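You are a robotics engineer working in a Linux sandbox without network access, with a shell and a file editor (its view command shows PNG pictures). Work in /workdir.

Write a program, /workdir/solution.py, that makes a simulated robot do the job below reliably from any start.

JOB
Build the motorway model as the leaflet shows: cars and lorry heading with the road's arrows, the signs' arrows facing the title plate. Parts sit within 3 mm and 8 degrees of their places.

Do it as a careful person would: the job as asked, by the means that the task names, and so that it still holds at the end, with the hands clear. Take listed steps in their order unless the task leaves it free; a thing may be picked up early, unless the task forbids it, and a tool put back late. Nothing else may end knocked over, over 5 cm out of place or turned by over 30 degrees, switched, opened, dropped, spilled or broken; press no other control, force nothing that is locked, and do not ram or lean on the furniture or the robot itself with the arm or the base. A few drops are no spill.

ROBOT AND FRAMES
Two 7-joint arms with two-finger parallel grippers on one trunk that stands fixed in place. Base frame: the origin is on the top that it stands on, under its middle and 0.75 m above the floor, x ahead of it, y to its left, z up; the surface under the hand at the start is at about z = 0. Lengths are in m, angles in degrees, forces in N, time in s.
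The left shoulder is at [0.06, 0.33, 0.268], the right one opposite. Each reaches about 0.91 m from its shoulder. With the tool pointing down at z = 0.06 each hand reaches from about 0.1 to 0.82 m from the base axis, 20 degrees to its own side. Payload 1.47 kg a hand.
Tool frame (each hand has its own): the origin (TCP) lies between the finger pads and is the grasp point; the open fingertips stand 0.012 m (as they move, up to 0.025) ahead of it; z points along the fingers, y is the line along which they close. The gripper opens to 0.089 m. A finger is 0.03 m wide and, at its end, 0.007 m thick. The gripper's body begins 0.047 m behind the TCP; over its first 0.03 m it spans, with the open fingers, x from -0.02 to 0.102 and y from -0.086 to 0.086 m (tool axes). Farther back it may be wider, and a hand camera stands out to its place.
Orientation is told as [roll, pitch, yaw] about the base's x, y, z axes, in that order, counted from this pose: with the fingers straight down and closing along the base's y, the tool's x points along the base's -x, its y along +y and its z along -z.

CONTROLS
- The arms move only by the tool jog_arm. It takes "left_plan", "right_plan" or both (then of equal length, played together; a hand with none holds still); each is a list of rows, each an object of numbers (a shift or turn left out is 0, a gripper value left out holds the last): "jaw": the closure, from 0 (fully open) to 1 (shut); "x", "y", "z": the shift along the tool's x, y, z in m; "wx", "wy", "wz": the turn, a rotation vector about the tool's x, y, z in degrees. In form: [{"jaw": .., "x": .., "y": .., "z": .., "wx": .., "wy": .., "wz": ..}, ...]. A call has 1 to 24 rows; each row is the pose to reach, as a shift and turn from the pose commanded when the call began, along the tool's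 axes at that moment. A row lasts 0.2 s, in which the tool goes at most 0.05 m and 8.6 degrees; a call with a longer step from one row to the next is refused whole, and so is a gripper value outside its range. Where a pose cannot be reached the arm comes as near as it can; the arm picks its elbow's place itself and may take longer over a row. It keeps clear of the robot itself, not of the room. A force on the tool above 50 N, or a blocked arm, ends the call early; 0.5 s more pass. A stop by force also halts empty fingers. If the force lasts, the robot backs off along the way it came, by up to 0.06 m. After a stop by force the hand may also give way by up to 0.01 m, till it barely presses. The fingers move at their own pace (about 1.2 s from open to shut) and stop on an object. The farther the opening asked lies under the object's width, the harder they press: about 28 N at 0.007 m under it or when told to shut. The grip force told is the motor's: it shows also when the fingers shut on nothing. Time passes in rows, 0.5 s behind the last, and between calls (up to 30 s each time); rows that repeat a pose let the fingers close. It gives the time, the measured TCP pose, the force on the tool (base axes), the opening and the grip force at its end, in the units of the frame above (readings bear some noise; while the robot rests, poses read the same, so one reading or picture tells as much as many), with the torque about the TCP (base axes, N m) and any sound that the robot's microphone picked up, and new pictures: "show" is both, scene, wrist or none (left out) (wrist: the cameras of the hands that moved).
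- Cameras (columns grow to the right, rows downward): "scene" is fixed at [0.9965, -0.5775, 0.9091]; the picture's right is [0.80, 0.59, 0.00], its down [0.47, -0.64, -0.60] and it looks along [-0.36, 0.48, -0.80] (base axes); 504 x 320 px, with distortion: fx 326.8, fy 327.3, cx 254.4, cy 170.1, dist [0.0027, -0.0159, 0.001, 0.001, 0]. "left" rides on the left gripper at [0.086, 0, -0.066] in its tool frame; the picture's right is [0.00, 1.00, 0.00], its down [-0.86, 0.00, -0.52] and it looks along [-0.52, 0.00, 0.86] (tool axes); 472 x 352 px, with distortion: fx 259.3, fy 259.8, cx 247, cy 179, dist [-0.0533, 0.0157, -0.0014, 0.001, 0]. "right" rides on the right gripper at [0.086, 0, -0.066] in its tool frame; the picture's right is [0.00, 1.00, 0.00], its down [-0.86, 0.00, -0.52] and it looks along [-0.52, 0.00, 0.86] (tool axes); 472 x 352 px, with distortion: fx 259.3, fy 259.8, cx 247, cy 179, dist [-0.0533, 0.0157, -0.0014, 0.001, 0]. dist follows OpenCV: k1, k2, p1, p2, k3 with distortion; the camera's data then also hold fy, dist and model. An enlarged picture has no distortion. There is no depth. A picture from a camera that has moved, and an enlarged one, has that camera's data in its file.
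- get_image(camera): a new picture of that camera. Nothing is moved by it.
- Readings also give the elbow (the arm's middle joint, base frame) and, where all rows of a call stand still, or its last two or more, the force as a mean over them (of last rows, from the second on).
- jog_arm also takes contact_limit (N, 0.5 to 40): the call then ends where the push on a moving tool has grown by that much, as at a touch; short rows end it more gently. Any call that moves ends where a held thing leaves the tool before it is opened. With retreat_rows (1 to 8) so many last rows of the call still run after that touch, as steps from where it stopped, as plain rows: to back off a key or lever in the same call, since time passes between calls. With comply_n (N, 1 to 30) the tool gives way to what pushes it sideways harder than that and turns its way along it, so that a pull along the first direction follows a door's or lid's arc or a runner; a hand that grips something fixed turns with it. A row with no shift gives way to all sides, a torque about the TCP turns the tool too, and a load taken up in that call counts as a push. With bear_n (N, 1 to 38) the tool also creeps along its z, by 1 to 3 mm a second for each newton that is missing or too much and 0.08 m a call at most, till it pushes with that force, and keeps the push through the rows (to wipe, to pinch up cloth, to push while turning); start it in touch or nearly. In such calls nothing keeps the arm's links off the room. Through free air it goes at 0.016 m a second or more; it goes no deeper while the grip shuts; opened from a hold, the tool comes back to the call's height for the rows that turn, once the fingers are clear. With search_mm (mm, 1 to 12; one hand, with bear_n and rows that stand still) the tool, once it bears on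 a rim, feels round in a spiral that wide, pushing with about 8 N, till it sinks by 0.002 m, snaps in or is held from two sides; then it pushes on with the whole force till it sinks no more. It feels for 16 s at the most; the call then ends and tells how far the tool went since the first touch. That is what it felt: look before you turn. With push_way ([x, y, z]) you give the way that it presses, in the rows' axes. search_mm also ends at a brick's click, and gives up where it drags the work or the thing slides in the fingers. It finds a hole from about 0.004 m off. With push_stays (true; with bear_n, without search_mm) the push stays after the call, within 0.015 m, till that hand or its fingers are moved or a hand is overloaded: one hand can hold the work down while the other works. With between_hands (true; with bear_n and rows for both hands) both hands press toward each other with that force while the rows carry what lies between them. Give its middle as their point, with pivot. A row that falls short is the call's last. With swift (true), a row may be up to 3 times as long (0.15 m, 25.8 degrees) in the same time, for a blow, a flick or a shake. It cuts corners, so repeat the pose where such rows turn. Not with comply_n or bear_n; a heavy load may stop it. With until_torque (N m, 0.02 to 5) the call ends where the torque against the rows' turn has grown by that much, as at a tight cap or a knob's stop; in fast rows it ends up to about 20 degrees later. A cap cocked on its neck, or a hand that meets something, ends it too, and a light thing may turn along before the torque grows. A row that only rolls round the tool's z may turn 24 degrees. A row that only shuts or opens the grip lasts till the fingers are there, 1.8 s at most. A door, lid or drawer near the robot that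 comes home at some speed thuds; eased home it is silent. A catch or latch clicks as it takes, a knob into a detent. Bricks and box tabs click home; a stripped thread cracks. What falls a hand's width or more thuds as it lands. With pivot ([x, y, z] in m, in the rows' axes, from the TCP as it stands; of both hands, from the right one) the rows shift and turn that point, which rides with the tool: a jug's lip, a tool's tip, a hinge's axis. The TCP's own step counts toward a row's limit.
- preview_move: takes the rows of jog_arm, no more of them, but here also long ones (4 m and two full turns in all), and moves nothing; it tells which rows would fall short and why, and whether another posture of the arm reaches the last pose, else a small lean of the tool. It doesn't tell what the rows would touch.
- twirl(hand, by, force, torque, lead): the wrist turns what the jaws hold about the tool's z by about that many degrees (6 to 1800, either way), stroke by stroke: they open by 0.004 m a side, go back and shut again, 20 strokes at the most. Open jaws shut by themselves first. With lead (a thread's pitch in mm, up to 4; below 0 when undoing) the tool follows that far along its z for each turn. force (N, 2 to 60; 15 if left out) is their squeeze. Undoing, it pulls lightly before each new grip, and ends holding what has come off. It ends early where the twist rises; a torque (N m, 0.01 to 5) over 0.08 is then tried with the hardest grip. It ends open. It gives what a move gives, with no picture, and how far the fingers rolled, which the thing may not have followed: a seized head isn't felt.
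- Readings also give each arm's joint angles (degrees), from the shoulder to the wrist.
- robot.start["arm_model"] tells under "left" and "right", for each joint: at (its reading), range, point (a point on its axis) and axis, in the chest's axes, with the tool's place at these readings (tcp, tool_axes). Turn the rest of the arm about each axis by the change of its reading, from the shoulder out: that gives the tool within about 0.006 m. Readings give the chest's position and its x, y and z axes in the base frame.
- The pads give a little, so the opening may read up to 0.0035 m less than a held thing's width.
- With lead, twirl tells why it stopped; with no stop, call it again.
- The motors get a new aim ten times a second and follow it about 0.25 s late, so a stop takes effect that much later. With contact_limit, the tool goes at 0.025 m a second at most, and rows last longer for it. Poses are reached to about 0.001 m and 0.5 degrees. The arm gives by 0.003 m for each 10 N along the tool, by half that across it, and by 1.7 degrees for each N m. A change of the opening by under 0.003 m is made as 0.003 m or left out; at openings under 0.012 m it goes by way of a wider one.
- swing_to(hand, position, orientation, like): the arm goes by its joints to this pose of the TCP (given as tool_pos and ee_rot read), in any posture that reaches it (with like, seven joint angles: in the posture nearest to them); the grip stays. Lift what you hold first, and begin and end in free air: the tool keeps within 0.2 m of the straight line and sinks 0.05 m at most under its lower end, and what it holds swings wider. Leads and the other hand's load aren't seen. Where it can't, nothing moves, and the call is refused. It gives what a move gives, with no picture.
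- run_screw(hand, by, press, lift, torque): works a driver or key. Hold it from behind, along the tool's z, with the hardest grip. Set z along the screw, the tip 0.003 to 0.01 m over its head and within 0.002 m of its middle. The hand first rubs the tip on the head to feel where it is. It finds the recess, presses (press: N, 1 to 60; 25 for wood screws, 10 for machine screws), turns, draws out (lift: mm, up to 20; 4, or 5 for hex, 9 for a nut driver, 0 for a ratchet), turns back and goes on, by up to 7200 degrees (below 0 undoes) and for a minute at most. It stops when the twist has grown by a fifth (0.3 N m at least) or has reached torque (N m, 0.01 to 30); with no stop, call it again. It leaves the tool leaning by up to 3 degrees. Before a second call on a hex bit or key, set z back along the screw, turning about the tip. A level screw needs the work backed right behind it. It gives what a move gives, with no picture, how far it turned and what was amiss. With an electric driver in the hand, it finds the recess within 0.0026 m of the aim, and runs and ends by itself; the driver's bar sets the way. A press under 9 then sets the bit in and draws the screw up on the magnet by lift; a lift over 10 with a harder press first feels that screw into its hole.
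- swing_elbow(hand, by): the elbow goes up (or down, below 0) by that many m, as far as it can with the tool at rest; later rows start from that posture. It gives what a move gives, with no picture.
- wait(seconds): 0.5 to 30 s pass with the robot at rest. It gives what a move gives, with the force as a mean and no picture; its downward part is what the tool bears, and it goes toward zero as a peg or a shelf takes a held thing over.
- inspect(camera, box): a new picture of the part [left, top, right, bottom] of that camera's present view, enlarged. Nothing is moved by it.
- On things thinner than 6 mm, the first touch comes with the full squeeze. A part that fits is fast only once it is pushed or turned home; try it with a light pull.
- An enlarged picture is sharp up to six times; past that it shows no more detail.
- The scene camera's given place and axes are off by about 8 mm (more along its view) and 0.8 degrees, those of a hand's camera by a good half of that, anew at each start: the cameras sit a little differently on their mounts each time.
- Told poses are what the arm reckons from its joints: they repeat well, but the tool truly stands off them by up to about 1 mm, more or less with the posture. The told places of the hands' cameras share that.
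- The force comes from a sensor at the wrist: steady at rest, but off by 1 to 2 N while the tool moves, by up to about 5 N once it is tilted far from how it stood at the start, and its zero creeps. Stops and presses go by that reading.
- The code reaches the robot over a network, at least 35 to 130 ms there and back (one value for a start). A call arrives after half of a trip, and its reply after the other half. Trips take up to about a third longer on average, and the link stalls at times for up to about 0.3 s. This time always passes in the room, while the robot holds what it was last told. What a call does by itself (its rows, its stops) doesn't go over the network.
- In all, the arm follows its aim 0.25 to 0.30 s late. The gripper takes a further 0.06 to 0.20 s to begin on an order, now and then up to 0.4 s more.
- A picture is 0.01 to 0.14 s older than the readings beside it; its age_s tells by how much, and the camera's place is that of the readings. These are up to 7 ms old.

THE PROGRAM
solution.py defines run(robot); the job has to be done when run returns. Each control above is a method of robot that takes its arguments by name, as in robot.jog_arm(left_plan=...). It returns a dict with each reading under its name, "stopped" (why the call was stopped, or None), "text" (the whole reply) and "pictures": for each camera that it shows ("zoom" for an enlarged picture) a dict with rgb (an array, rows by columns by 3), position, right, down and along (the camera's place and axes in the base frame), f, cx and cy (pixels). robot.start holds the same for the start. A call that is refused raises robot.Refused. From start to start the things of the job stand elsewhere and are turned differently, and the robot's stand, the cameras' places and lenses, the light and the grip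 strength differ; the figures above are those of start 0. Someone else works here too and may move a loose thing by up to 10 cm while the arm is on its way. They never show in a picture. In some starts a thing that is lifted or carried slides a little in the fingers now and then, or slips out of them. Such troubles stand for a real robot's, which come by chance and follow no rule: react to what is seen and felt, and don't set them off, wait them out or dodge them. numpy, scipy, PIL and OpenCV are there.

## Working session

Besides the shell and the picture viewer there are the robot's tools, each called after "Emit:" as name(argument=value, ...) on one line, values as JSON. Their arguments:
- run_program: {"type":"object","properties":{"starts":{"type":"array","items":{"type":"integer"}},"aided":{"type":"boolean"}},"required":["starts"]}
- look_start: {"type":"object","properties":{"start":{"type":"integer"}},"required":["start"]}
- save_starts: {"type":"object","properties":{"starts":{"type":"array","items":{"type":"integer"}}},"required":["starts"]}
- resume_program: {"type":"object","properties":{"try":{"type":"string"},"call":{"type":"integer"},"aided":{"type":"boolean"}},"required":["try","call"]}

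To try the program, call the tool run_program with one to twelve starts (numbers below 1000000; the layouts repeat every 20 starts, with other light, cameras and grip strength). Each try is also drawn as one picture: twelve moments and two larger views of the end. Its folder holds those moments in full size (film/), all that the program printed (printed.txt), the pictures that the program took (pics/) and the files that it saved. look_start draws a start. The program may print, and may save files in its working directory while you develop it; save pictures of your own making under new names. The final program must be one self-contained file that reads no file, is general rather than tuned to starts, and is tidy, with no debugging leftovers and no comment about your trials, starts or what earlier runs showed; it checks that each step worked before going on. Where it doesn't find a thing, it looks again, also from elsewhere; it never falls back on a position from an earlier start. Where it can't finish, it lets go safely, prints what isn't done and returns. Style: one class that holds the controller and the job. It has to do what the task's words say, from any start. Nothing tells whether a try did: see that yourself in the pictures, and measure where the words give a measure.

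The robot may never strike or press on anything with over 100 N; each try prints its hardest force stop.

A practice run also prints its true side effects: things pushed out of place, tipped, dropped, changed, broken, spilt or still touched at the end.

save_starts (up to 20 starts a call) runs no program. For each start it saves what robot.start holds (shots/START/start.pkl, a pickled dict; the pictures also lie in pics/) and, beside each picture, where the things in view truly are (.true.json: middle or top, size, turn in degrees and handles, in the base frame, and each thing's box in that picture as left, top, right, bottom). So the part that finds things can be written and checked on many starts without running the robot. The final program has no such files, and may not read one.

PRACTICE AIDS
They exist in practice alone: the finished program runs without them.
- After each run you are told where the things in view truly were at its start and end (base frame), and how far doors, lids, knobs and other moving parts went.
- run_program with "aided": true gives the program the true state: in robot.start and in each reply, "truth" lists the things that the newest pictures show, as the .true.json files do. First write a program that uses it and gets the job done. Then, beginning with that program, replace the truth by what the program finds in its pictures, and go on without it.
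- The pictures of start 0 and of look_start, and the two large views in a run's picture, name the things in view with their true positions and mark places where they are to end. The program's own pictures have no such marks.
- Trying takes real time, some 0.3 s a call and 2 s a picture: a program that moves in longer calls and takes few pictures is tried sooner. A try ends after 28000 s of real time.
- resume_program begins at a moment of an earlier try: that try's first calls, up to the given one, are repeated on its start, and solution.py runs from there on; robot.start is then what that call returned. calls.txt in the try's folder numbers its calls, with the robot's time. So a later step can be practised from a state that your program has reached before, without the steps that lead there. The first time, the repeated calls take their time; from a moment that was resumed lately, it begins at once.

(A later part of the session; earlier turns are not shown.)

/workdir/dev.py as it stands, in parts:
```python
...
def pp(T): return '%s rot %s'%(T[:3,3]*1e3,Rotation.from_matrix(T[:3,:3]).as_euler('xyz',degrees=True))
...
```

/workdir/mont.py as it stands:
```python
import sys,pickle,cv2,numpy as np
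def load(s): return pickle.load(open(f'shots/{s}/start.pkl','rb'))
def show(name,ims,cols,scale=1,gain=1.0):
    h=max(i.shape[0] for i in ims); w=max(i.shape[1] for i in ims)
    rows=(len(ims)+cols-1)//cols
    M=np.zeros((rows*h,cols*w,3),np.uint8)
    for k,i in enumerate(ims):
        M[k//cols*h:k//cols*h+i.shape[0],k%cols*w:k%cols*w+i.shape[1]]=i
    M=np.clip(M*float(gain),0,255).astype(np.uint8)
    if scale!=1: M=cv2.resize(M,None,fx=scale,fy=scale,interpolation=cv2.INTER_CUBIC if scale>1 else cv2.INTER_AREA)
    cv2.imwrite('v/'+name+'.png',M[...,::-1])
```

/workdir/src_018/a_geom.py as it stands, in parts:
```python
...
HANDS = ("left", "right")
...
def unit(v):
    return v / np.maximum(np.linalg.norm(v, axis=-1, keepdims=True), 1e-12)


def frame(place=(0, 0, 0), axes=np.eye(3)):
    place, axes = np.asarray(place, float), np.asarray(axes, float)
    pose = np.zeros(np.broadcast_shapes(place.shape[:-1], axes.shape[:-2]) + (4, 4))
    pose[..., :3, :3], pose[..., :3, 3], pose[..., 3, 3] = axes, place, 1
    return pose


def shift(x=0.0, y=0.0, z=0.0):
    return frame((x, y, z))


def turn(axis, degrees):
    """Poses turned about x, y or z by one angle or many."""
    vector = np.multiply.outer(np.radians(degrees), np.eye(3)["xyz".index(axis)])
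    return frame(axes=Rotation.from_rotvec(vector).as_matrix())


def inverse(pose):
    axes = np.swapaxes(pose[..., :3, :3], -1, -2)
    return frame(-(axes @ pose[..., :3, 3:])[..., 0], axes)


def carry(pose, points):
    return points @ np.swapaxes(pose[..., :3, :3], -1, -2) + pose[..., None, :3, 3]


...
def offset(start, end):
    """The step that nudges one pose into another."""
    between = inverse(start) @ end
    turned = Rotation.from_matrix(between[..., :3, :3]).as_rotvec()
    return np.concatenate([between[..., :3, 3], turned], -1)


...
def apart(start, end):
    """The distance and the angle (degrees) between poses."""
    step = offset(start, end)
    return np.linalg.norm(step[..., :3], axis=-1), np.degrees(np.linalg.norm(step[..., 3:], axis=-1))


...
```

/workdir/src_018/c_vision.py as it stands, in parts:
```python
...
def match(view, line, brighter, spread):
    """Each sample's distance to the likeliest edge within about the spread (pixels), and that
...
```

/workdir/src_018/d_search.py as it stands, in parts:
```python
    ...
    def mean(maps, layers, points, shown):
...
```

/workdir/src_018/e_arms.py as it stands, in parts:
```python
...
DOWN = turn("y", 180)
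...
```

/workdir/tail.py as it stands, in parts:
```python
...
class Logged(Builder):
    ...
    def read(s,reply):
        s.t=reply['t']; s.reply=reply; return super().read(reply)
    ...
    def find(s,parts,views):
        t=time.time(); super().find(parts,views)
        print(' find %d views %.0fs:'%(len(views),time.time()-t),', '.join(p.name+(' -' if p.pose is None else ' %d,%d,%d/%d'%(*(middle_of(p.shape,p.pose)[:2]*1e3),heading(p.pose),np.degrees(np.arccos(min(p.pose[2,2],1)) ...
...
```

View /workdir/v/a.png

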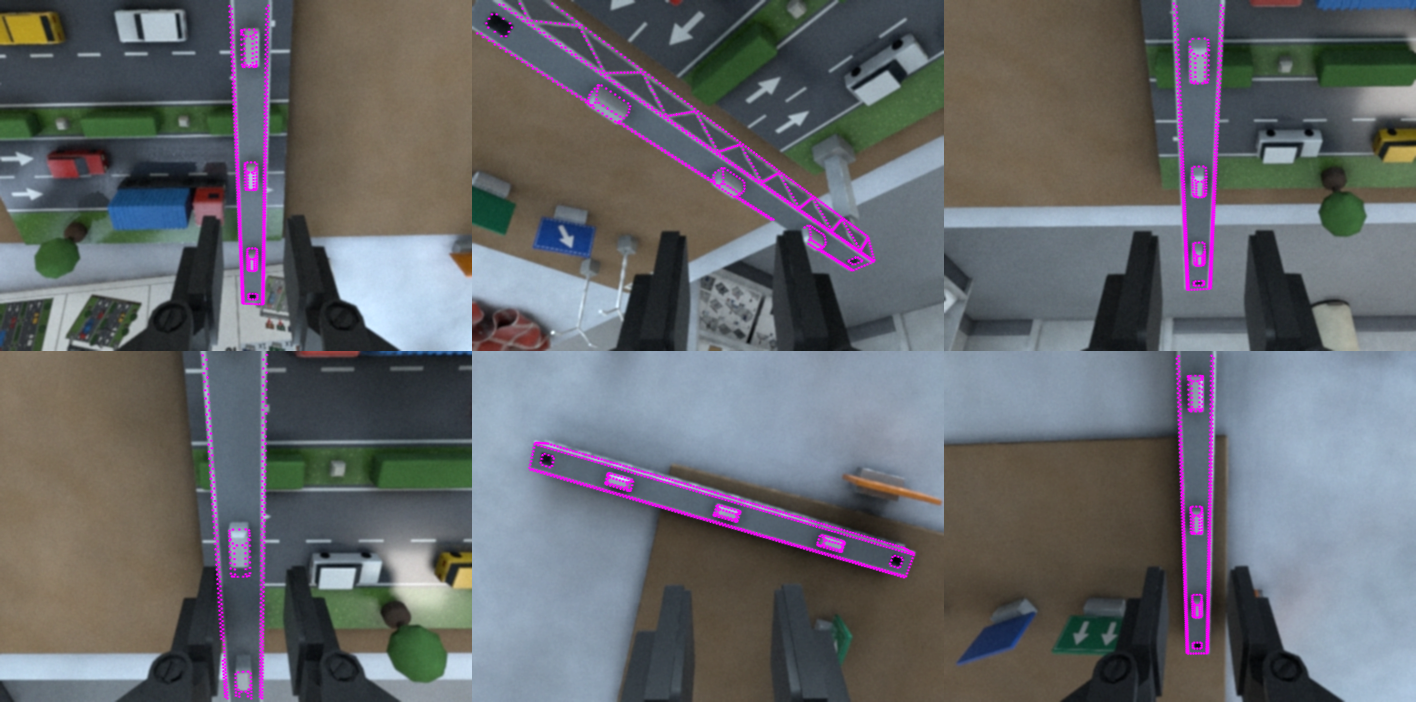

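```bash
cd /workdir && python3 - <<'EOF'
import glob,re
rows=[]
for f in sorted(glob.glob('runs/01[0-7]*/printed.txt')):
    L=open(f).read().split('\n'); cur=None
    for l in L:
        m=re.search(r'plan (.*?) (left|right) cost',l)
        if m: cur=[f.split('/')[1],m.group(1),'place' if 'rest' not in l else 'rest',[]]; rows.append(cur); cur.append(l)
        elif cur and re.match(r' ?(lowered|let go|sits|Setback|The .* does not sit| ?base | ?load )',l): cur[3].append(l.strip())
print('BEAMS')
for r in rows:
    if r[1]=='beam': print(r[0],r[4][r[4].find('cost'):][:32],'|',' | '.join(x[:70] for x in r[3] if not x.startswith('load') and not x.startswith('base'))[:230])
print('HIGH')
for r in rows:
    for x in r[3]:
        if x.startswith('let go'):
            z=float(x.strip(']').split()[-1].strip('[]'))
            if z>2: print(r[0],r[1],' | '.join(x[:60] for x in r[3] if not x.startswith('load') and not x.startswith('base'))[:260])
print(len(rows))
EOF
cat tail.py
```

```text
BEAMS
010_start29 cost 0.5 w15 tilt 0>0  0.4s | lowered 2.1 [-0.1 -0. ] | let go [1.2 1.  0.6] | sits beam True home 0.57 (-0.1 0.2 -0.2 | -0.0 0.1 -0.0) other 0.62 (3
011_start40 cost 0.5 w15 tilt 0>0  0.3s | lowered 0.9 [0.7 0.3] | let go [0.7 0.3 0.9] | sits beam True home 0.56 (-0.2 -0.1 0.3 | -0.0 -0.0 -0.5) other 0.55 ( | Setback: no pose to go to
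011_start44 cost 2.1 w15 tilt 0>0  0.3s | lowered 6.3 [ 0.4 -0.6] | lowered 1.0 [0.5 0. ] | let go [0.5 0.  1. ] | sits beam True home 0.58 (0.4 0.5 0.1 | -0.1 -0.1 0.1) other 0.56 (-3.
012_start22 cost 0.6 w15 tilt 0>0  0.3s | lowered 0.6 [-0.3 -0.4] | let go [-0.3 -0.4  0.6] | sits beam True home 0.65 (0.2 -0.3 -0.2 | 0.0 0.1 -0.1) other 0.64 (-2
012_start25 cost 21.9 w18 tilt 0>0 STAGE (42 | lowered -1.2 [-0.3  0.3] | let go [-0.3  0.3 -1.2]
012_start25 cost 41.5 w18 tilt 0>0 STAGE (43 | lowered -0.5 [-0.   1.1] | let go [-0.   1.1 -0.5]
012_start25 cost 57.9 w18 tilt 1>0 STAGE (42 | lowered -1.0 [-0.   0.6] | let go [-0.   0.6 -1. ]
012_start25 cost 77.3 w18 tilt 0>0 STAGE (43 | lowered -0.8 [-0.1  0.8] | let go [-0.1  0.8 -0.8]
012_start25 cost 93.9 w18 tilt 0>0 STAGE (42 | lowered -0.3 [0.1 0.3] | let go [ 0.1  0.3 -0.3]
012_start25 cost 113.3 w18 tilt 0>0 STAGE (4 | lowered -1.6 [-0.1  0.1] | let go [-0.1  0.1 -1.6]
012_start25 cost 129.9 w18 tilt 0>0 STAGE (4 | lowered -1.1 [-0.5  0.4] | let go [-0.5  0.4 -1.1]
012_start25 cost 149.3 w18 tilt 0>0 STAGE (4 | lowered -1.4 [ 0.4 -0.2] | let go [ 0.4 -0.2 -1.4]
012_start25 cost 165.9 w18 tilt 0>0 STAGE (4 | lowered -1.8 [0.3 0.1] | let go [ 0.3  0.1 -1.8]
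012_start25 cost 185.5 w18 tilt 0>0 STAGE (4 | lowered -1.0 [0.3 0.9] | let go [ 0.3  0.9 -1. ]
012_start25 cost 201.9 w18 tilt 0>0 STAGE (4 | lowered -1.5 [0.7 0. ] | let go [ 0.7  0.  -1.5]
012_start25 cost 221.3 w18 tilt 0>0 STAGE (4 | lowered -0.4 [0.6 0.5] | let go [ 0.6  0.5 -0.4]
012_start25 cost 237.9 w18 tilt 0>0 STAGE (4 | lowered -0.7 [0.2 0.3] | let go [ 0.2  0.3 -0.7]
012_start25 cost 257.3 w18 tilt 0>0 STAGE (4 | lowered -0.1 [0.4 1. ] | let go [ 0.4  1.  -0.1]
013_start45 cost 0.6 w15 tilt 0>0  0.4s | lowered 0.5 [0.4 0.5] | let go [0.4 0.5 0.5] | sits beam True home 0.69 (0.3 -0.5 -0.2 | 0.0 0.1 -0.1) other 0.67 (3.
013_start55 cost 2.1 w15 tilt 0>0  0.4s | lowered 4.6 [ 0.6 -0.8] | lowered 4.4 [0.1 0. ] | Setback: the beam does not go onto its peg
013_start55 cost 4.2 w15 tilt -1>0 STAGE (48 | lowered 4.8 [0.7 0.7] | let go [0.7 0.7 4.8]
013_start55 cost 0.6 w15 tilt 0>0  0.1s | lowered 6.8 [1.  0.5] | let go [1.3 0.3 0.2] | sits beam True home 0.58 (-0.0 -0.0 0.1 | -0.0 -0.1 -0.4) other 0.58 ( | Setback: no pose to go to
013_start56 cost 2.8 w15 tilt 10>0  0.5s | lowered 2.3 [ 0.8 -0.6] | let go [ 1.  -0.9  1.9] | sits beam True home 0.68 (-0.1 0.2 -0.1 | -0.1 -0.1 -0.0) other 0.68 (
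014_start30 cost 0.6 w15 tilt 0>0  0.4s | lowered -0.5 [0.  0.3] | let go [ 0.   0.3 -0.5] | sits beam True home 0.63 (-0.0 -0.3 -0.2 | 0.0 -0.1 -0.1) other 0.63 (
014_start41 cost 0.7 w15 tilt 0>0  0.5s | lowered 1.5 [-0.4  0.1] | let go [-0.4  0.1  1.5] | sits beam True home 0.60 (-0.6 -0.5 0.3 | 0.1 -0.1 -0.1) other 0.53 (2
014_start65 cost 0.6 w15 tilt 0>0  0.5s | lowered -0.3 [1.1 0.1] | let go [ 1.1  0.1 -0.3] | sits beam True home 0.55 (-0.0 0.5 -0.2 | -0.1 0.0 -0.2) other 0.59 (3
014_start68 cost 1.4 w15 tilt 1>0  0.5s | lowered -0.5 [0.9 0. ] | let go [ 0.9  0.  -0.5] | sits beam True home 0.67 (0.1 0.1 -0.2 | -0.0 0.1 -0.1) other 0.70 (3.
015_start26 cost 1.0 w15 tilt 1>0  0.6s | lowered -0.4 [0.7 0.6] | let go [ 0.7  0.6 -0.4] | sits beam True home 0.72 (-0.0 -0.4 -0.1 | 0.0 -0.0 -0.0) other 0.69 (
015_start37 cost 1.0 w15 tilt 0>0  0.5s | lowered -0.6 [ 0.9 -0.7] | let go [ 0.9 -0.7 -0.6] | sits beam True home 0.63 (-0.1 0.5 -0.2 | -0.1 -0.1 0.1) other 0.64 (-
015_start39 cost 1.3 w15 tilt 0>0  0.7s | Setback: the beam needs another grip
015_start39 cost 1.7 w15 tilt 0>0  0.2s | lowered -0.6 [0.6 0.5] | let go [ 0.6  0.5 -0.6] | sits beam True home 0.68 (0.4 0.0 -0.1 | -0.0 0.0 -0.5) other 0.67 (3.
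015_start43 cost 1.2 w15 tilt 2>0  0.8s | lowered -0.5 [ 0.8 -0.4] | let go [ 0.8 -0.4 -0.5] | sits beam True home 0.59 (-0.0 0.4 -0.2 | -0.1 0.1 -0.1) other 0.61 (3
016_start31 cost 0.5 w15 tilt 5>0  0.5s | lowered 2.0 [0.3 0.5] | let go [0.7 1.2 1.9] | sits beam True home 0.74 (0.0 0.1 -0.2 | 0.0 -0.0 0.0) other 0.74 (3.1
016_start33 cost 0.9 w15 tilt 0>0  0.4s | lowered 2.9 [0.6 0.8] | let go [0.6 1.6 2.6] | sits beam True home 0.57 (0.2 0.2 -0.5 | -0.1 0.0 0.1) other 0.61 (3.3
016_start38 cost 1.0 w15 tilt 0>0  0.5s | lowered -0.9 [ 0.5 -0.4] | let go [ 0.5 -0.4 -0.9] | sits beam True home 0.71 (-0.3 0.3 0.0 | 0.1 0.0 0.3) other 0.70 (-2.9
016_start46 cost 1.1 w15 tilt 0>0  0.6s | lowered 0.8 [ 1.  -0.3] | let go [ 1.  -0.3  0.8] | sits beam True home 0.72 (-0.2 -0.5 -0.1 | 0.0 -0.1 -0.0) other 0.70 (
016_start85 cost 0.6 w15 tilt 0>0  0.4s | lowered 0.1 [0.3 0.3] | let go [0.3 0.3 0.1] | sits beam True home 0.66 (0.3 0.1 -0.1 | -0.0 -0.1 0.3) other 0.64 (3.
017_start47 cost 0.6 w15 tilt 2>0  0.4s | lowered 0.1 [ 0.6 -0.8] | let go [ 0.6 -0.8  0.1] | sits beam True home 0.65 (-0.2 0.2 -0.1 | -0.0 0.1 -0.1) other 0.68 (3
017_start52 cost 0.5 w15 tilt 0>0  0.5s | lowered 1.5 [0.2 0.4] | let go [0.2 0.4 1.5] | sits beam True home 0.58 (0.3 0.3 0.1 | -0.1 -0.2 -0.1) other 0.61 (-3
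017_start54 cost 1.0 w15 tilt 0>0  0.4s | lowered 3.8 [0.6 0.2] | let go [1.7 0.1 1.1] | sits beam True home 0.51 (0.1 0.2 -0.5 | -0.0 0.0 -0.1) other 0.59 (1.
017_start66 cost 1.2 w15 tilt 0>0  0.6s | lowered -0.2 [0.4 0.4] | let go [ 0.4  0.4 -0.2] | sits beam True home 0.63 (0.3 0.0 0.2 | 0.0 0.0 -0.5) other 0.63 (-2.2
HIGH
013_start55 beam lowered 4.8 [0.7 0.7] | let go [0.7 0.7 4.8]
013_start55 green sign lowered 3.3 [0.6 0.1] | let go [0.6 0.1 3.3]
013_start55 green sign lowered 3.8 [ 0.4 -0.5] | let go [ 0.4 -0.5  3.8]
013_start55 green sign lowered 3.4 [0.2 0.1] | let go [0.2 0.1 3.4]
013_start56 hedge lowered 8.5 [-0.5  0.1] | let go [0.  0.7 2.3] | sits hedge True home 0.72 (0.3 -0.1 -0.1 | -0.0 0.0 0.2) oth
013_start56 tree lowered 6.5 [ 0.5 -0.4] | let go [ 0.5 -0.4  6.5]
013_start56 blue sign lowered 3.6 [0.2 0. ] | let go [0.2 0.  3.6]
013_start56 blue sign lowered 4.4 [0.4 0.3] | let go [0.4 0.3 4.4]
016_start33 beam lowered 2.9 [0.6 0.8] | let go [0.6 1.6 2.6] | sits beam True home 0.57 (0.2 0.2 -0.5 | -0.1 0.0 0.1) other
599


import time, pickle, os, sys
def _pp(T): return '(%.1f %.1f %.1f | %.1f %.1f %.1f)'%(*(T[:3,3]*1e3),*Rotation.from_matrix(T[:3,:3]).as_euler('xyz',degrees=True))
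def _st(o): return '(%.1f %.1f %.1f | %.1f %.1f %.1f)'%(*(o[:3]*1e3),*np.degrees(o[3:]))
_best=best_fit; _last=[]
def best_fit(*a,**k):
    r=_best(*a,**k); _last.append(r); del _last[:-40]; return r
class Logged(Builder):
    save=False
    def read(s,reply):
        s.t=reply['t']; s.reply=reply; return super().read(reply)
    def calibrate(s,view,found):
        super().calibrate(view,found); print(' cal',view.arm.name,'sup %.2f'%found.support,_pp(s.base.pose),_pp(view.arm.lens))
    def find_leaflet(s):
        super().find_leaflet(); print(' leaf %.2f'%_last[-1].score,_pp(s.leaflet.pose),'mat',_pp(s.mat.pose))
    def find(s,parts,views):
        t=time.time(); super().find(parts,views)
        print(' find %d views %.0fs:'%(len(views),time.time()-t),', '.join(p.name+(' -' if p.pose is None else ' %d,%d,%d/%d'%(*(middle_of(p.shape,p.pose)[:2]*1e3),heading(p.pose),np.degrees(np.arccos(min(p.pose[2,2],1))))) for p in parts))
    def identify(s,part):
        n=s.pictures; super().identify(part); print(' ident',part.name,s.pictures-n,'looks',_pp(part.pose))
    def plan(s,place):
        t=time.time(); m=super().plan(place)
        if not m.arm: return m
        tilt=lambda T:np.degrees(np.arccos(min(-T[2,2],1)))
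        print('t%d p%d plan %s %s cost %.1f w%d tilt %d>%d %s %.1fs'%(s.t,s.pictures,m.part.name,m.arm.name,m.cost,m.width*1e3,tilt(m.part.pose@m.grip) if m.part.pose is not None else -1,tilt(m.goal@m.grip),'' if m.place else 'STAGE '+_pp(m.goal),time.time()-t)); return m
    def recheck(s,part,view):
        P=part.pose
        try: super().recheck(part,view)
        finally: print(' recheck p%d %.2f'%(view.number,s.refined.score),'-' if part.pose is None else _st(offset(P,part.pose)))
    def check_load(s,arm,view):
        H=arm.held; _last.clear()
        try: super().check_load(arm,view)
        finally: print(' load w%.1f'%(arm.opening*1e3),' '.join('%.2f'%f.score for f in _last),_st(offset(H,arm.held)),'dz %.1f'%(((arm.pose@arm.held)[2,3]-(arm.pose@H)[2,3])*1e3))
    def check_base(s,view):
        B=s.base.pose
        try: return super().check_base(view)
        finally: print(' base sup %.2f'%_last[-1].support,_st(offset(B,_last[-1].pose)))
    def sits(s,part,view):
        ok=super().sits(part,view); h,o=_last[-2:]; g=_last[-3].pose@inverse(s.base.pose)@part.pose
        print(' sits',part.name,ok,'home %.2f'%h.score,_st(offset(g,h.pose)),'other %.2f'%o.score,_st(offset(g,o.pose))); return ok
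    def lower(s,arm,tool,height):
        z=super().lower(arm,tool,height); print(' lowered %.1f'%(z*1e3),np.round((arm.pose[:2,3]-tool[:2,3])*1e3,1)); s.tool=tool; return z
    def let_go(s,arm):
        print(' let go',np.round((arm.pose[:3,3]-s.tool[:3,3])*1e3,1)); return super().let_go(arm)
    def fit_mat(s,shifts):
        super().fit_mat(shifts); print(' mat %.2f'%_last[-1].score,_pp(s.mat.pose),'leaf',_pp(s.leaflet.pose))
    def attempt(s,step,*a):
        def traced(*a):
            try: step(*a)
            except ValueError: import traceback; traceback.print_exc(file=sys.stdout); raise
        return super().attempt(traced,*a)
    def refine(s,part,guess,views):
        r=super().refine(part,guess,views); s.refined=r; return r
    def review(s,view,but=None):
        before=[p for p in s.standing() if p.place and p.sure]; super().review(view,but)
        for p in before:
            if not p.sure: print(' doubt',p.name,'in view',view.number)
_ways=open_ways
def open_ways(kind,fits,views):
    if len(fits)>1: print('  ways',' '.join('%.2f/up%d/m%.2f'%(f.score,round(f.pose[2,2]),mark_sighting(kind,f.pose,views)) for f in fits),[v.number for v in views])
    return _ways(kind,fits,views)
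#--run
import re, traceback
class Spy:
    def __init__(s,robot):
        s.r=robot; s.start=robot.start; s.Refused=robot.Refused; s.n=0; s.f=open('dev_calls.txt','w'); s.b=None; s.truth={}; s.t0=time.time(); s.np=0
        os.makedirs('dev',exist_ok=True); pickle.dump(robot.start,open('dev/start.pkl','wb'))
    def __getattr__(s,name):
        def call(**k):
            s.n+=1; t=time.time(); a={q:v for q,v in k.items() if not q.endswith('_plan')}; h=k.get('hand') or k.get('camera')
            for q in HANDS:
                if q+'_plan' in k: h=q; a['rows']=len(k[q+'_plan']); a['last']={x:round(y,4) for x,y in k[q+'_plan'][-1].items()}
            for q in ('position','orientation','like','push_way','box'):
                if q in a: a[q]=np.round(a[q],3).tolist()
            try: r=getattr(s.r,name)(**k)
            except s.Refused as e:
                print(s.n,name,a,'REFUSED',e,file=s.f,flush=True); print('  refused',name,e); raise
            h=h if h in HANDS else getattr(s,'h','left'); s.h=h
            if 't' not in r: print('%d r%.0f+%.1f'%(s.n,t-s.t0,time.time()-t),name,h,'picture',s.b and s.b.pictures,file=s.f,flush=True)
            else: print('%d t%.1f r%.0f+%.1f'%(s.n,r['t'],t-s.t0,time.time()-t),name,h,a,'->',r[h+'_tool_pos'],r[h+'_ee_rot'],'F',r[h+'_ft_force'],'M',r[h+'_moment'],'w',r[h+'_grip_width'],r[h+'_gripper_force'],'q',r[h+'_joint angles'],'STOP' if r['stopped'] else '',r['stopped'] or '',file=s.f,flush=True)
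            extra=[l for l in r.get('text','').split('\n') if not re.match(r'(left_|right_|t:|chest|left joints allow|right joints allow|$)',l)]
            if name not in('get_image','inspect') and extra: print('     TEXT',' | '.join(extra)[:700],file=s.f,flush=True)
            if r.get('stopped') or 'bear_n' in k: print('  #%d'%s.n,name,{q:v for q,v in a.items() if q in('bear_n','search_mm','contact_limit')},'z %.1f'%(r[h+'_tool_pos'][2]*1e3),'F',r[h+'_ft_force'],'stop:',r['stopped'])
            if r.get('pictures') and s.b:
                b=s.b; key,p=next(iter(r['pictures'].items()))
                pickle.dump(dict(call=s.n,cam=h,pic=dict(p,rgb=cv2.imencode('.png',p['rgb'])[1]),truth=r.get('truth'),base=b.base.pose,mat=b.mat.pose,leaflet=b.leaflet.pose,
                    arms={a.name:dict(lens=a.lens,mount=a.mount,pose=a.pose,opening=a.opening,load=next((i for i,q in enumerate(b.parts) if q is a.load),None),held=getattr(a,'held',None)) for a in b.arms},
                    parts=[(q.name,q.pose,bool(q.place)) for q in b.parts]),open('dev/%03d.pkl'%b.pictures,'wb'))
            return r
        return call
class Real(Logged):
    setbacks=0
    def extra(s,name,r):
        p=next(iter(r['pictures'].values())); s.robot.n+=1; print(s.robot.n,'extra',name,file=s.robot.f,flush=True)
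        pickle.dump(dict(p,rgb=cv2.imencode('.png',p['rgb'])[1]),open('dev/%s%03d.pkl'%(name,s.pictures-1),'wb'))
    def check_load(s,arm,view):
        if EXTRA:
            p=s.robot.start['pictures']['scene']; c=carry(inverse(camera_pose(p)),middle_of(arm.load.shape,arm.pose@arm.held)[None])[0]
            u=np.clip(c[:2]/c[2]*p['f']+[p['cx'],p['cy']],[43,28],[460,291])
            s.extra('s',s.robot.r.inspect(camera='scene',box=np.r_[u-[42,27],u+[42,27]].tolist()))
        super().check_load(arm,view)
    def pick(s,move):
        super().pick(move)
        if EXTRA: s.extra('g',s.robot.r.get_image(camera=move.arm.name))
    def attempt(s,step,*a):
        ok=super().attempt(step,*a); s.setbacks+=not ok
        if not getattr(s,'ending',0) and (s.setbacks>MAX_SETBACKS or time.time()-s.robot.t0>MAX_REAL): s.ending=1; raise RuntimeError('dev limit')
        return ok
    def work_on(s,place):
        print('-- call %d real %d'%(s.robot.n,time.time()-s.robot.t0)); super().work_on(place)
def run(robot):
    spy=Spy(robot); b=spy.b=Real(spy); k=int(re.search(r'start(\d+)',os.getcwd()).group(1))
    if k in ONLY: b.places=[p for i,p in enumerate(b.places) if i in ONLY[k]]
    b.run(); print('END t %.0f real %.0f pictures %d setbacks %d'%(b.t,time.time()-spy.t0,b.pictures,b.setbacks))
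```

```bash
cd /workdir && cat > t_byaw.py <<'EOF'
from dev import *
import re,os
for run in sorted(glob.glob('runs/01[1-7]*')):
    fs=sorted(glob.glob(run+'/dev/[0-9]*.pkl'))
    if not fs: continue
    prev=None; C=open(run+'/dev_calls.txt').read().split('\n')
    for f in fs:
        d=pickle.load(open(f,'rb')); a=d['arms'].get(d['cam'])
        if prev and prev[1] and a and a['load'] is None and d['parts'][13][1] is not None and 'gone' not in prev:
            pd=prev[0]; G=d['base']@shift(0,.1,.064); T=[G@w@inverse(a['held']) for w in turn('z',(0,180))]
            if min(apart(t,a['pose'])[0] for t in T)<.09:
                T=min(T,key=lambda t:apart(t,a['pose'])[1]); out=[]
                for l in C:
                    m=re.match(r'(\d+) t.*jog_arm (\w+) (\{.*\}) -> (\[.*?\]) (\[.*?\]) F (\[.*?\]) M (\[.*?\])',l)
                    if m and pd['call']<int(m.group(1))<d['call']-2:
                        P=frame(eval(m.group(4)),Rotation.from_euler('xyz',eval(m.group(5)),degrees=True).as_matrix())@DOWN
                        B=inverse(T@a['held'])@P@a['held']; e=carry(B,np.array([[.11,0,0],[-.11,0,0]]))*1e3
                        R=(T@a['held'])[:3,:3]
                        out.append('   %s z%5.1f x%5.1f y%5.1f %5.1f  F %s M %s'%('C' if 'contact' in l else 'B' if 'bear' in l else 'O' if 'jaw' in l else '-',e[:,2].mean(),e[0,0]-110,e[0,1],e[1,1],(eval(m.group(6))@R).round(1),(eval(m.group(7))@R).round(2)))
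                print(run[5:],d['cam'],'held',pp(a['held'])); print('\n'.join(out))
        prev=(d,a and a['load']==13)
EOF
OMP_NUM_THREADS=1 python3 -W ignore t_byaw.py
```

```text
011_start40 right held [ 0.286  0.393 28.059] rot [179.619   0.895   0.025]
   - z 15.2 x -0.4 y  0.4   0.1  F [ 0.5 -0.8 -0.4] M [ 0.12  0.08 -0.01]
   C z  1.3 x  0.5 y -0.5  -1.1  F [-0.4 -0.3  3.9] M [ 0.12 -0.34  0.03]
   O z  1.3 x  0.2 y -0.6  -0.8  F [ 0.2 -0.9  0.1] M [ 0.14  0.03 -0.02]
011_start44 right held [ 0.646 -0.441 27.759] rot [ 179.567   -3.306 -179.861]
   - z 14.8 x  0.4 y -0.9   0.1  F [ 0.3 -0.5 -0.2] M [0.05 0.06 0.02]
   C z  1.0 x -0.0 y -0.5  -0.3  F [-0.1 -0.5  1.5] M [0.04 0.22 0.01]
   O z  1.0 x  0.0 y -0.7  -0.2  F [ 0.1 -0.4  0.6] M [0.03 0.01 0.01]
012_start22 right held [ 0.326  0.003 28.134] rot [179.731  -0.496 179.933]
   - z 15.5 x -0.6 y  0.5   0.2  F [-0.1  0.5 -1. ] M [-0.1  -0.04 -0.02]
   C z  0.6 x  0.1 y  0.5   0.2  F [-0.   0.7 -0.5] M [-0.14  0.09  0.  ]
   O z  0.5 x  0.3 y  0.7   0.3  F [-0.   0.2 -0.2] M [-0.05 -0.01 -0.01]
013_start45 right held [ 0.375  0.601 28.298] rot [179.502   0.602  -0.042]
   - z 15.2 x  0.3 y  0.6   0.1  F [ 0.4 -0.3 -0.8] M [ 0.05  0.07 -0.02]
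   C z  0.9 x  0.5 y -0.4  -0.5  F [ 0.5 -0.5  2.6] M [-0.01 -0.   -0.04]
   O z -1.1 x  0.0 y -0.0  -0.1  F [ 0.1 -0.1 -0.1] M [ 0.03  0.03 -0.02]
013_start55 right held [ 0.734 -0.406 28.52 ] rot [ 179.675   -1.427 -179.754]
   - z 15.3 x -0.4 y  0.6   0.1  F [ 0.5 -0.4 -0.6] M [0.05 0.1  0.01]
   C z  7.0 x  0.8 y -0.7  -1.6  F [-0.1 -0.6  1.2] M [ 0.13 -0.17  0.04]
   B z  0.4 x -0.2 y -1.3  -1.5  F [2.1 1.4 9. ] M [ 0.13  0.5  -0.09]
   O z  0.4 x -0.3 y -1.0  -1.2  F [ 0.3 -0.4  0.3] M [0.06 0.05 0.01]
013_start56 left held [ 1.015  0.39  26.223] rot [-179.984   -1.17   179.594]
   - z 15.4 x -0.3 y  0.2  -0.1  F [-0.2 -0.7 -1.2] M [ 0.13 -0.01  0.  ]
   C z  2.8 x -0.9 y -0.8  -0.7  F [ 0.1 -0.4  1. ] M [ 0.14  0.21 -0.04]
   B z  2.4 x -1.2 y -1.3  -0.8  F [0.7 0.5 6.5] M [ 0.21  0.41 -0.04]
   O z  2.3 x -0.9 y -1.0  -0.4  F [ 0.  -0.7 -0.1] M [ 0.13  0.01 -0.01]
014_start30 right held [-6.422 -0.485 27.212] rot [-179.962    0.165 -179.871]
   - z 22.6 x  0.6 y  0.5   0.7  F [ 0.2 -0.2 -0.7] M [ 0.04  0.04 -0.01]
   C z -0.1 x  0.5 y -0.5   0.1  F [-0.3 -1.5  2.2] M [ 0.09 -0.2  -0.05]
   O z -2.2 x  0.3 y -0.4   0.2  F [ 0.1 -0.4  0.3] M [ 0.08  0.02 -0.01]
014_start41 right held [ 0.987 -0.092 28.19 ] rot [-179.768    2.252    0.273]
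   - z 23.4 x -0.2 y  0.5  -0.1  F [ 0.  -0.3 -0.6] M [ 0.04  0.02 -0.01]
   C z  1.7 x  0.6 y  0.4  -0.6  F [ 0.1 -0.4  0.2] M [ 0.04 -0.05 -0.04]
   O z  1.4 x  0.4 y  0.2  -0.4  F [ 0.  -0.5  0.1] M [ 0.08  0.03 -0.01]
014_start65 right held [ 0.061  0.215 28.457] rot [-179.992   -0.013   -0.527]
   - z 23.9 x -0.1 y -0.2  -0.5  F [-0.3 -0.2 -1.2] M [ 0.02 -0.03 -0.  ]
   C z  0.1 x -0.1 y -0.8  -1.5  F [-1.1  0.6  2.6] M [0.03 0.08 0.04]
   O z  0.0 x -0.2 y -0.9  -1.6  F [-0.3  0.1 -0.7] M [-0.03 -0.05 -0.  ]
014_start68 right held [-6.369 -0.431 27.197] rot [179.712  -0.328   0.255]
   - z 23.5 x  0.0 y -0.9   0.0  F [-0.3 -0.  -0.7] M [ 0.01 -0.06  0.  ]
   C z -0.2 x -0.2 y -1.3  -0.4  F [-0.4  0.4  0.6] M [-0.03  0.07 -0.01]
   O z -0.2 x -0.2 y -0.3  -1.3  F [-0.5  0.2 -0. ] M [ 0.   -0.08  0.  ]
015_start26 right held [ 0.074 -0.438 28.568] rot [ 179.753    0.074 -179.974]
   - z 23.2 x  0.1 y -0.3  -0.4  F [-0.1 -0.3 -0.8] M [ 0.05 -0.03  0.  ]
   C z  0.1 x  0.8 y -0.8  -0.9  F [-0.2 -0.3  0.5] M [ 0.01 -0.05 -0.02]
   O z  0.1 x  0.1 y  0.2   0.1  F [-0.1 -0.3  0.2] M [ 0.05 -0.02  0.  ]
015_start37 right held [ 0.071 -0.466 28.79 ] rot [179.891   0.255 179.919]
   - z 22.8 x -0.1 y  0.4   0.6  F [ 0.3  0.  -0.3] M [0.01 0.05 0.01]
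   C z -0.5 x -0.4 y -1.0  -0.9  F [ 0.1 -0.2  1.1] M [ 0.03  0.06 -0.01]
   O z -0.4 x -0.4 y -0.5  -0.4  F [0.3 0.  0.2] M [-0.01  0.05 -0.  ]
015_start39 right held [ 5.926  0.583 30.158] rot [179.748  -0.32    0.034]
   - z 22.9 x -0.3 y -0.1   0.5  F [ 0.3  0.2 -1.1] M [-0.02  0.07 -0.02]
   C z -0.3 x  0.3 y -0.8  -0.6  F [0.3 0.1 0.5] M [ 0.    0.1  -0.01]
   O z -0.2 x  0.5 y -0.6  -0.4  F [0.5 0.1 0. ] M [-0.02  0.09 -0.02]
015_start43 right held [-6.142 -0.363 29.061] rot [179.791   0.132   0.2  ]
   - z 22.8 x -0.3 y -0.3   0.7  F [-0.1 -0.1 -0.7] M [ 0.01 -0.01  0.01]
   C z -0.2 x -0.5 y -1.1  -0.2  F [-0.3 -0.   0.8] M [0.04 0.16 0.  ]
   O z -0.1 x -0.6 y  0.1   1.0  F [ 0.  -0.2 -0. ] M [ 0.04 -0.01  0.02]
016_start31 right held [-5.179 -0.2   26.302] rot [-179.778    0.345    0.281]
   - z 24.0 x  0.7 y  0.1  -0.1  F [-0.2 -0.6 -0.6] M [ 0.1  -0.04 -0.01]
   C z  2.4 x  0.7 y -0.2  -0.4  F [-0.3 -0.4  0.5] M [ 0.1  -0.06 -0.03]
   B z  2.3 x  1.3 y -0.6  -0.8  F [-2.1  1.2  9.2] M [ 0.19 -0.22 -0.05]
   O z  2.2 x  1.0 y -0.4  -0.3  F [-0.4 -0.4  0. ] M [ 0.06 -0.06 -0.02]
016_start33 right held [12.988 -0.066 26.862] rot [-179.628    0.869    0.217]
   - z 23.6 x  0.7 y  0.1   0.5  F [-0.3 -0.2 -0.7] M [ 0.02 -0.04  0.  ]
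   C z  2.7 x  1.0 y -0.6  -0.6  F [0.1 0.4 0.8] M [ 0.02 -0.02  0.  ]
   B z  2.4 x  1.8 y -0.6  -0.6  F [-1.5  1.1  7.4] M [ 0.1  -0.21 -0.01]
   O z  2.3 x  1.6 y -0.4  -0.4  F [ 0.  -0.1 -0.3] M [ 0.03 -0.02  0.  ]
016_start38 right held [-6.056 -0.444 28.732] rot [-179.973    0.523 -179.799]
   - z 23.2 x  0.2 y -0.5   0.0  F [-0.7  0.9 -0.6] M [-0.12 -0.08  0.  ]
   C z -0.3 x -0.2 y -0.7  -0.2  F [-0.7  1.3  0.3] M [-0.14 -0.22  0.02]
   O z -0.5 x -0.3 y -0.7  -0.2  F [-0.2  0.8  0.2] M [-0.1  -0.02  0.  ]
016_start46 right held [ 6.072 -0.316 28.312] rot [ 179.432   -0.546 -179.731]
   - z 22.9 x  0.0 y -0.1  -0.4  F [ 0.  -1.1 -0.4] M [ 0.19 -0.01  0.  ]
   C z  1.0 x -0.5 y -1.2  -1.1  F [ 0.  -0.9  0.8] M [ 0.14  0.   -0.01]
   O z  1.0 x -0.4 y  0.3   0.4  F [ 0.  -0.9  0.5] M [ 0.14  0.   -0.01]
016_start85 right held [ 0.002 -0.048 28.654] rot [-179.991   -0.089   -0.355]
   - z 23.2 x  0.4 y -0.6  -0.5  F [-0.7  0.2  0.4] M [-0.03 -0.12  0.01]
   C z  0.4 x  0.3 y -0.4  -0.3  F [-1.   0.5  1.8] M [-0.01 -0.07 -0.  ]
   O z  0.3 x  0.3 y -0.4  -0.3  F [-0.9  0.2  1.3] M [-0.03 -0.14 -0.  ]
017_start47 left held [-6.314  0.256 26.6  ] rot [-179.729   -0.086   -0.532]
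   - z 24.1 x  0.2 y  0.4   0.6  F [ 0.2 -0.2 -0.7] M [ 0.05  0.02 -0.01]
   C z  0.7 x -0.9 y -0.8  -0.7  F [ 0.3 -0.1  0.7] M [0.04 0.15 0.  ]
   O z  0.6 x -0.9 y -0.8  -0.7  F [ 0.2 -0.   0.3] M [ 0.01  0.02 -0.02]
017_start52 right held [ 6.595  0.376 25.599] rot [-179.95    -0.997  179.733]
   - z 22.9 x -0.1 y  0.4  -0.3  F [ 0.1  0.  -0.5] M [-0.    0.01  0.  ]
   C z  1.7 x  0.2 y -0.1  -0.4  F [-0.   0.1  1.3] M [ 0.01  0.21 -0.01]
   O z  1.6 x  0.3 y -0.2  -0.5  F [ 0.2 -0.1  0.1] M [0.01 0.02 0.  ]
017_start54 right held [ 6.489 -0.108 27.701] rot [179.901   2.065  -0.044]
   - z 23.3 x -0.5 y -0.7   0.5  F [ 0.1 -0.2 -1. ] M [0.04 0.04 0.02]
   C z  4.0 x  0.4 y -0.8  -0.5  F [ 0.1  0.2 -1.1] M [-0.02  0.02  0.03]
   B z  1.3 x  0.3 y -1.7  -1.7  F [-1.4  1.8  7.9] M [ 0.15 -0.31  0.11]
   O z  1.3 x  0.2 y -1.5  -1.5  F [ 0.1 -0.1 -0.1] M [0.02 0.03 0.02]
017_start66 right held [ 0.108 -0.434 30.54 ] rot [ 179.885    0.396 -179.91 ]
   - z 22.6 x  0.7 y  0.8   0.3  F [-0.7 -0.5 -0.6] M [ 0.07 -0.1   0.  ]
   C z -0.0 x  0.6 y -0.2  -0.7  F [-0.5 -0.3  0.7] M [ 0.05 -0.13  0.  ]
   O z -0.1 x  0.6 y -0.2  -0.7  F [-0.3 -0.6  0.5] M [ 0.09 -0.05  0.  ]
```

```bash
cd /workdir && cat > t_low.py <<'EOF'
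from dev import *
import re,os
R=[]
for run in sorted(glob.glob('runs/01[1-7]*')):
    if not os.path.exists(run+'/dev_calls.txt'): continue
    C={}
    for l in open(run+'/dev_calls.txt'):
        m=re.match(r'(\d+) t.*? (jog_arm|wait|swing_to) (\w+) (\{.*\}) -> (\[.*?\]) (\[.*?\]) F (\[.*?\]) M (\[.*?\]) w.* q (\[.*?\])',l)
        if m: C[int(m.group(1))]=Record(kind=m.group(2),hand=m.group(3),args=eval(m.group(4)),P=frame(eval(m.group(5)),Rotation.from_euler('xyz',eval(m.group(6)),degrees=True).as_matrix())@DOWN,F=np.array(eval(m.group(7))),q=np.array(eval(m.group(9))))
    n=None
    for l in open(run+'/printed.txt'):
        m=re.search(r'plan (.*?) (left|right) cost',l)
        if m: name=m.group(1); stage='STAGE' in l
        m=re.match(r"  #(\d+) jog_arm \{'contact_limit': 5\}",l)
        if m: n=int(m.group(1))
        m=re.match(r' lowered (\S+) \[\s*(\S+)\s+(\S+?)\s*\]',l)
        if m and n and n in C and n-1 in C:
            h,e=float(m.group(1)),np.array([float(m.group(2)),float(m.group(3))]); c=C[n]; p=C[n-1]
            if 'contact_limit' in p.args: continue
            tgt=c.P[:2,3]*1e3-e; sh=np.array([60,330 if c.hand=='left' else -330]); r=unit(tgt-sh); t=np.array([-r[1],r[0]]); B=np.array([r,t])
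            nx=C.get(n+1)
            R.append(Record(run=run,name=name,stage=stage,hand=c.hand,h=h,hover=B@(p.P[:2,3]*1e3-tgt),end=B@e,after=B@(nx.P[:2,3]*1e3-tgt),dist=np.linalg.norm(tgt-sh),q=c.q,F=B@c.F[:2],yaw=np.degrees(offset(p.P,c.P)[5]),tilt=np.degrees(np.arccos(-c.P[2,2])),nxbear='bear_n' in nx.args,p=p,c=c)); n=None
pickle.dump(R,open('fk/low.pkl','wb'))
def st(tag,S):
    if len(S)<4: return
    f=lambda k:'%5.2f±%.2f %5.2f±%.2f'%(lambda a:(a[:,0].mean(),a[:,0].std(),a[:,1].mean(),a[:,1].std()))(np.array([getattr(x,k) for x in S]))
    print('%-22s n%4d hover %s | end %s | after %s | F %s | dyaw %.2f±%.2f  corr %.2f %.2f'%(tag,len(S),f('hover'),f('end'),f('after'),f('F'),np.mean([x.yaw for x in S]),np.std([x.yaw for x in S]),*[np.corrcoef([x.hover[k] for x in S],[x.end[k] for x in S])[0,1] for k in (0,1)]))
for hand in HANDS:
    S=[x for x in R if x.hand==hand and not x.nxbear]
    st(hand,S); st(hand+' stage',[x for x in S if x.stage]); st(hand+' beam',[x for x in S if x.name=='beam' and not x.stage])
    for a,b in ((0,400),(400,480),(480,560),(560,900)): st(hand+' d%d'%a,[x for x in S if a<x.dist<b])
    st(hand+' flipped',[x for x in S if abs(x.q[2])>90]); st(hand+' tilt',[x for x in S if x.tilt>10])
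    st(hand+' high',[x for x in R if x.hand==hand and x.h>4 and not x.stage])
EOF
OMP_NUM_THREADS=1 python3 -W ignore t_low.py
```

```text
left                   n 142 hover -0.05±0.39 -0.00±0.41 | end  0.21±0.34 -0.01±0.28 | after  0.09±0.36 -0.05±0.31 | F -0.21±0.41  0.15±0.44 | dyaw -0.02±0.15  corr 0.15 0.18
left stage             n  10 hover  0.10±0.33  0.01±0.18 | end  0.14±0.27  0.02±0.25 | after  0.08±0.28  0.02±0.24 | F  0.18±0.50  0.09±0.39 | dyaw 0.02±0.08  corr 0.66 0.68
left d0                n  11 hover -0.02±0.34  0.03±0.25 | end  0.15±0.29 -0.02±0.23 | after  0.11±0.30 -0.01±0.23 | F  0.06±0.54  0.07±0.38 | dyaw 0.01±0.10  corr 0.55 0.61
left d400              n  15 hover -0.23±0.33  0.03±0.39 | end  0.10±0.34 -0.14±0.24 | after  0.10±0.33 -0.15±0.26 | F -0.16±0.32  0.12±0.41 | dyaw 0.03±0.10  corr -0.10 0.41
left d480              n  49 hover -0.07±0.38  0.06±0.42 | end  0.16±0.32 -0.08±0.25 | after  0.06±0.32 -0.07±0.25 | F -0.25±0.38  0.13±0.40 | dyaw -0.02±0.13  corr 0.09 0.15
left d560              n  67 hover -0.01±0.40 -0.06±0.42 | end  0.28±0.35  0.08±0.29 | after  0.11±0.39 -0.01±0.36 | F -0.24±0.40  0.17±0.48 | dyaw -0.03±0.18  corr 0.13 0.23
left tilt              n  31 hover  0.00±0.33  0.01±0.36 | end  0.12±0.30  0.05±0.31 | after  0.00±0.32  0.00±0.27 | F -0.15±0.43  0.09±0.38 | dyaw 0.00±0.13  corr 0.52 0.13
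left high              n  24 hover  0.25±0.36 -0.12±0.47 | end  0.05±0.29 -0.19±0.42 | after  0.53±0.59 -0.16±0.28 | F -0.41±0.43  0.01±0.46 | dyaw -0.06±0.17  corr 0.13 0.23
right                  n 183 hover  0.04±0.37  0.00±0.39 | end  0.29±0.35 -0.06±0.28 | after  0.17±0.38 -0.03±0.29 | F -0.13±0.50 -0.10±0.43 | dyaw -0.01±0.14  corr -0.05 0.27
right stage            n  25 hover  0.08±0.39 -0.03±0.30 | end  0.26±0.28 -0.04±0.30 | after  0.15±0.27 -0.02±0.30 | F  0.02±0.48 -0.12±0.38 | dyaw -0.03±0.22  corr 0.07 0.24
right beam             n  13 hover  0.12±0.38 -0.07±0.33 | end  0.46±0.40 -0.22±0.38 | after  0.20±0.49 -0.07±0.21 | F -0.13±0.54 -0.23±0.34 | dyaw -0.01±0.08  corr -0.15 0.18
right d0               n  44 hover  0.04±0.33  0.06±0.31 | end  0.35±0.34 -0.01±0.26 | after  0.29±0.31 -0.03±0.23 | F -0.13±0.55 -0.00±0.42 | dyaw -0.04±0.16  corr -0.24 -0.04
right d400             n  70 hover  0.09±0.36  0.02±0.41 | end  0.33±0.30 -0.06±0.29 | after  0.21±0.37 -0.06±0.32 | F -0.11±0.48 -0.11±0.41 | dyaw -0.01±0.14  corr 0.10 0.32
right d480             n  56 hover -0.05±0.34 -0.04±0.35 | end  0.26±0.38 -0.10±0.29 | after  0.06±0.39 -0.00±0.30 | F -0.18±0.50 -0.15±0.46 | dyaw 0.01±0.14  corr -0.28 0.31
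right d560             n  13 hover  0.08±0.51 -0.10±0.57 | end  0.06±0.37 -0.10±0.28 | after  0.08±0.39 -0.04±0.25 | F -0.03±0.43 -0.20±0.43 | dyaw 0.00±0.06  corr 0.46 0.47
right tilt             n  36 hover  0.04±0.39  0.06±0.38 | end  0.25±0.31 -0.03±0.27 | after  0.15±0.37 -0.04±0.25 | F -0.18±0.63  0.06±0.50 | dyaw -0.01±0.13  corr 0.32 0.19
right high             n  35 hover -0.00±0.33  0.03±0.46 | end  0.31±0.40 -0.01±0.34 | after  0.80±0.91  0.05±0.89 | F -0.05±0.49 -0.23±0.49 | dyaw -0.00±0.14  corr -0.20 0.35
```

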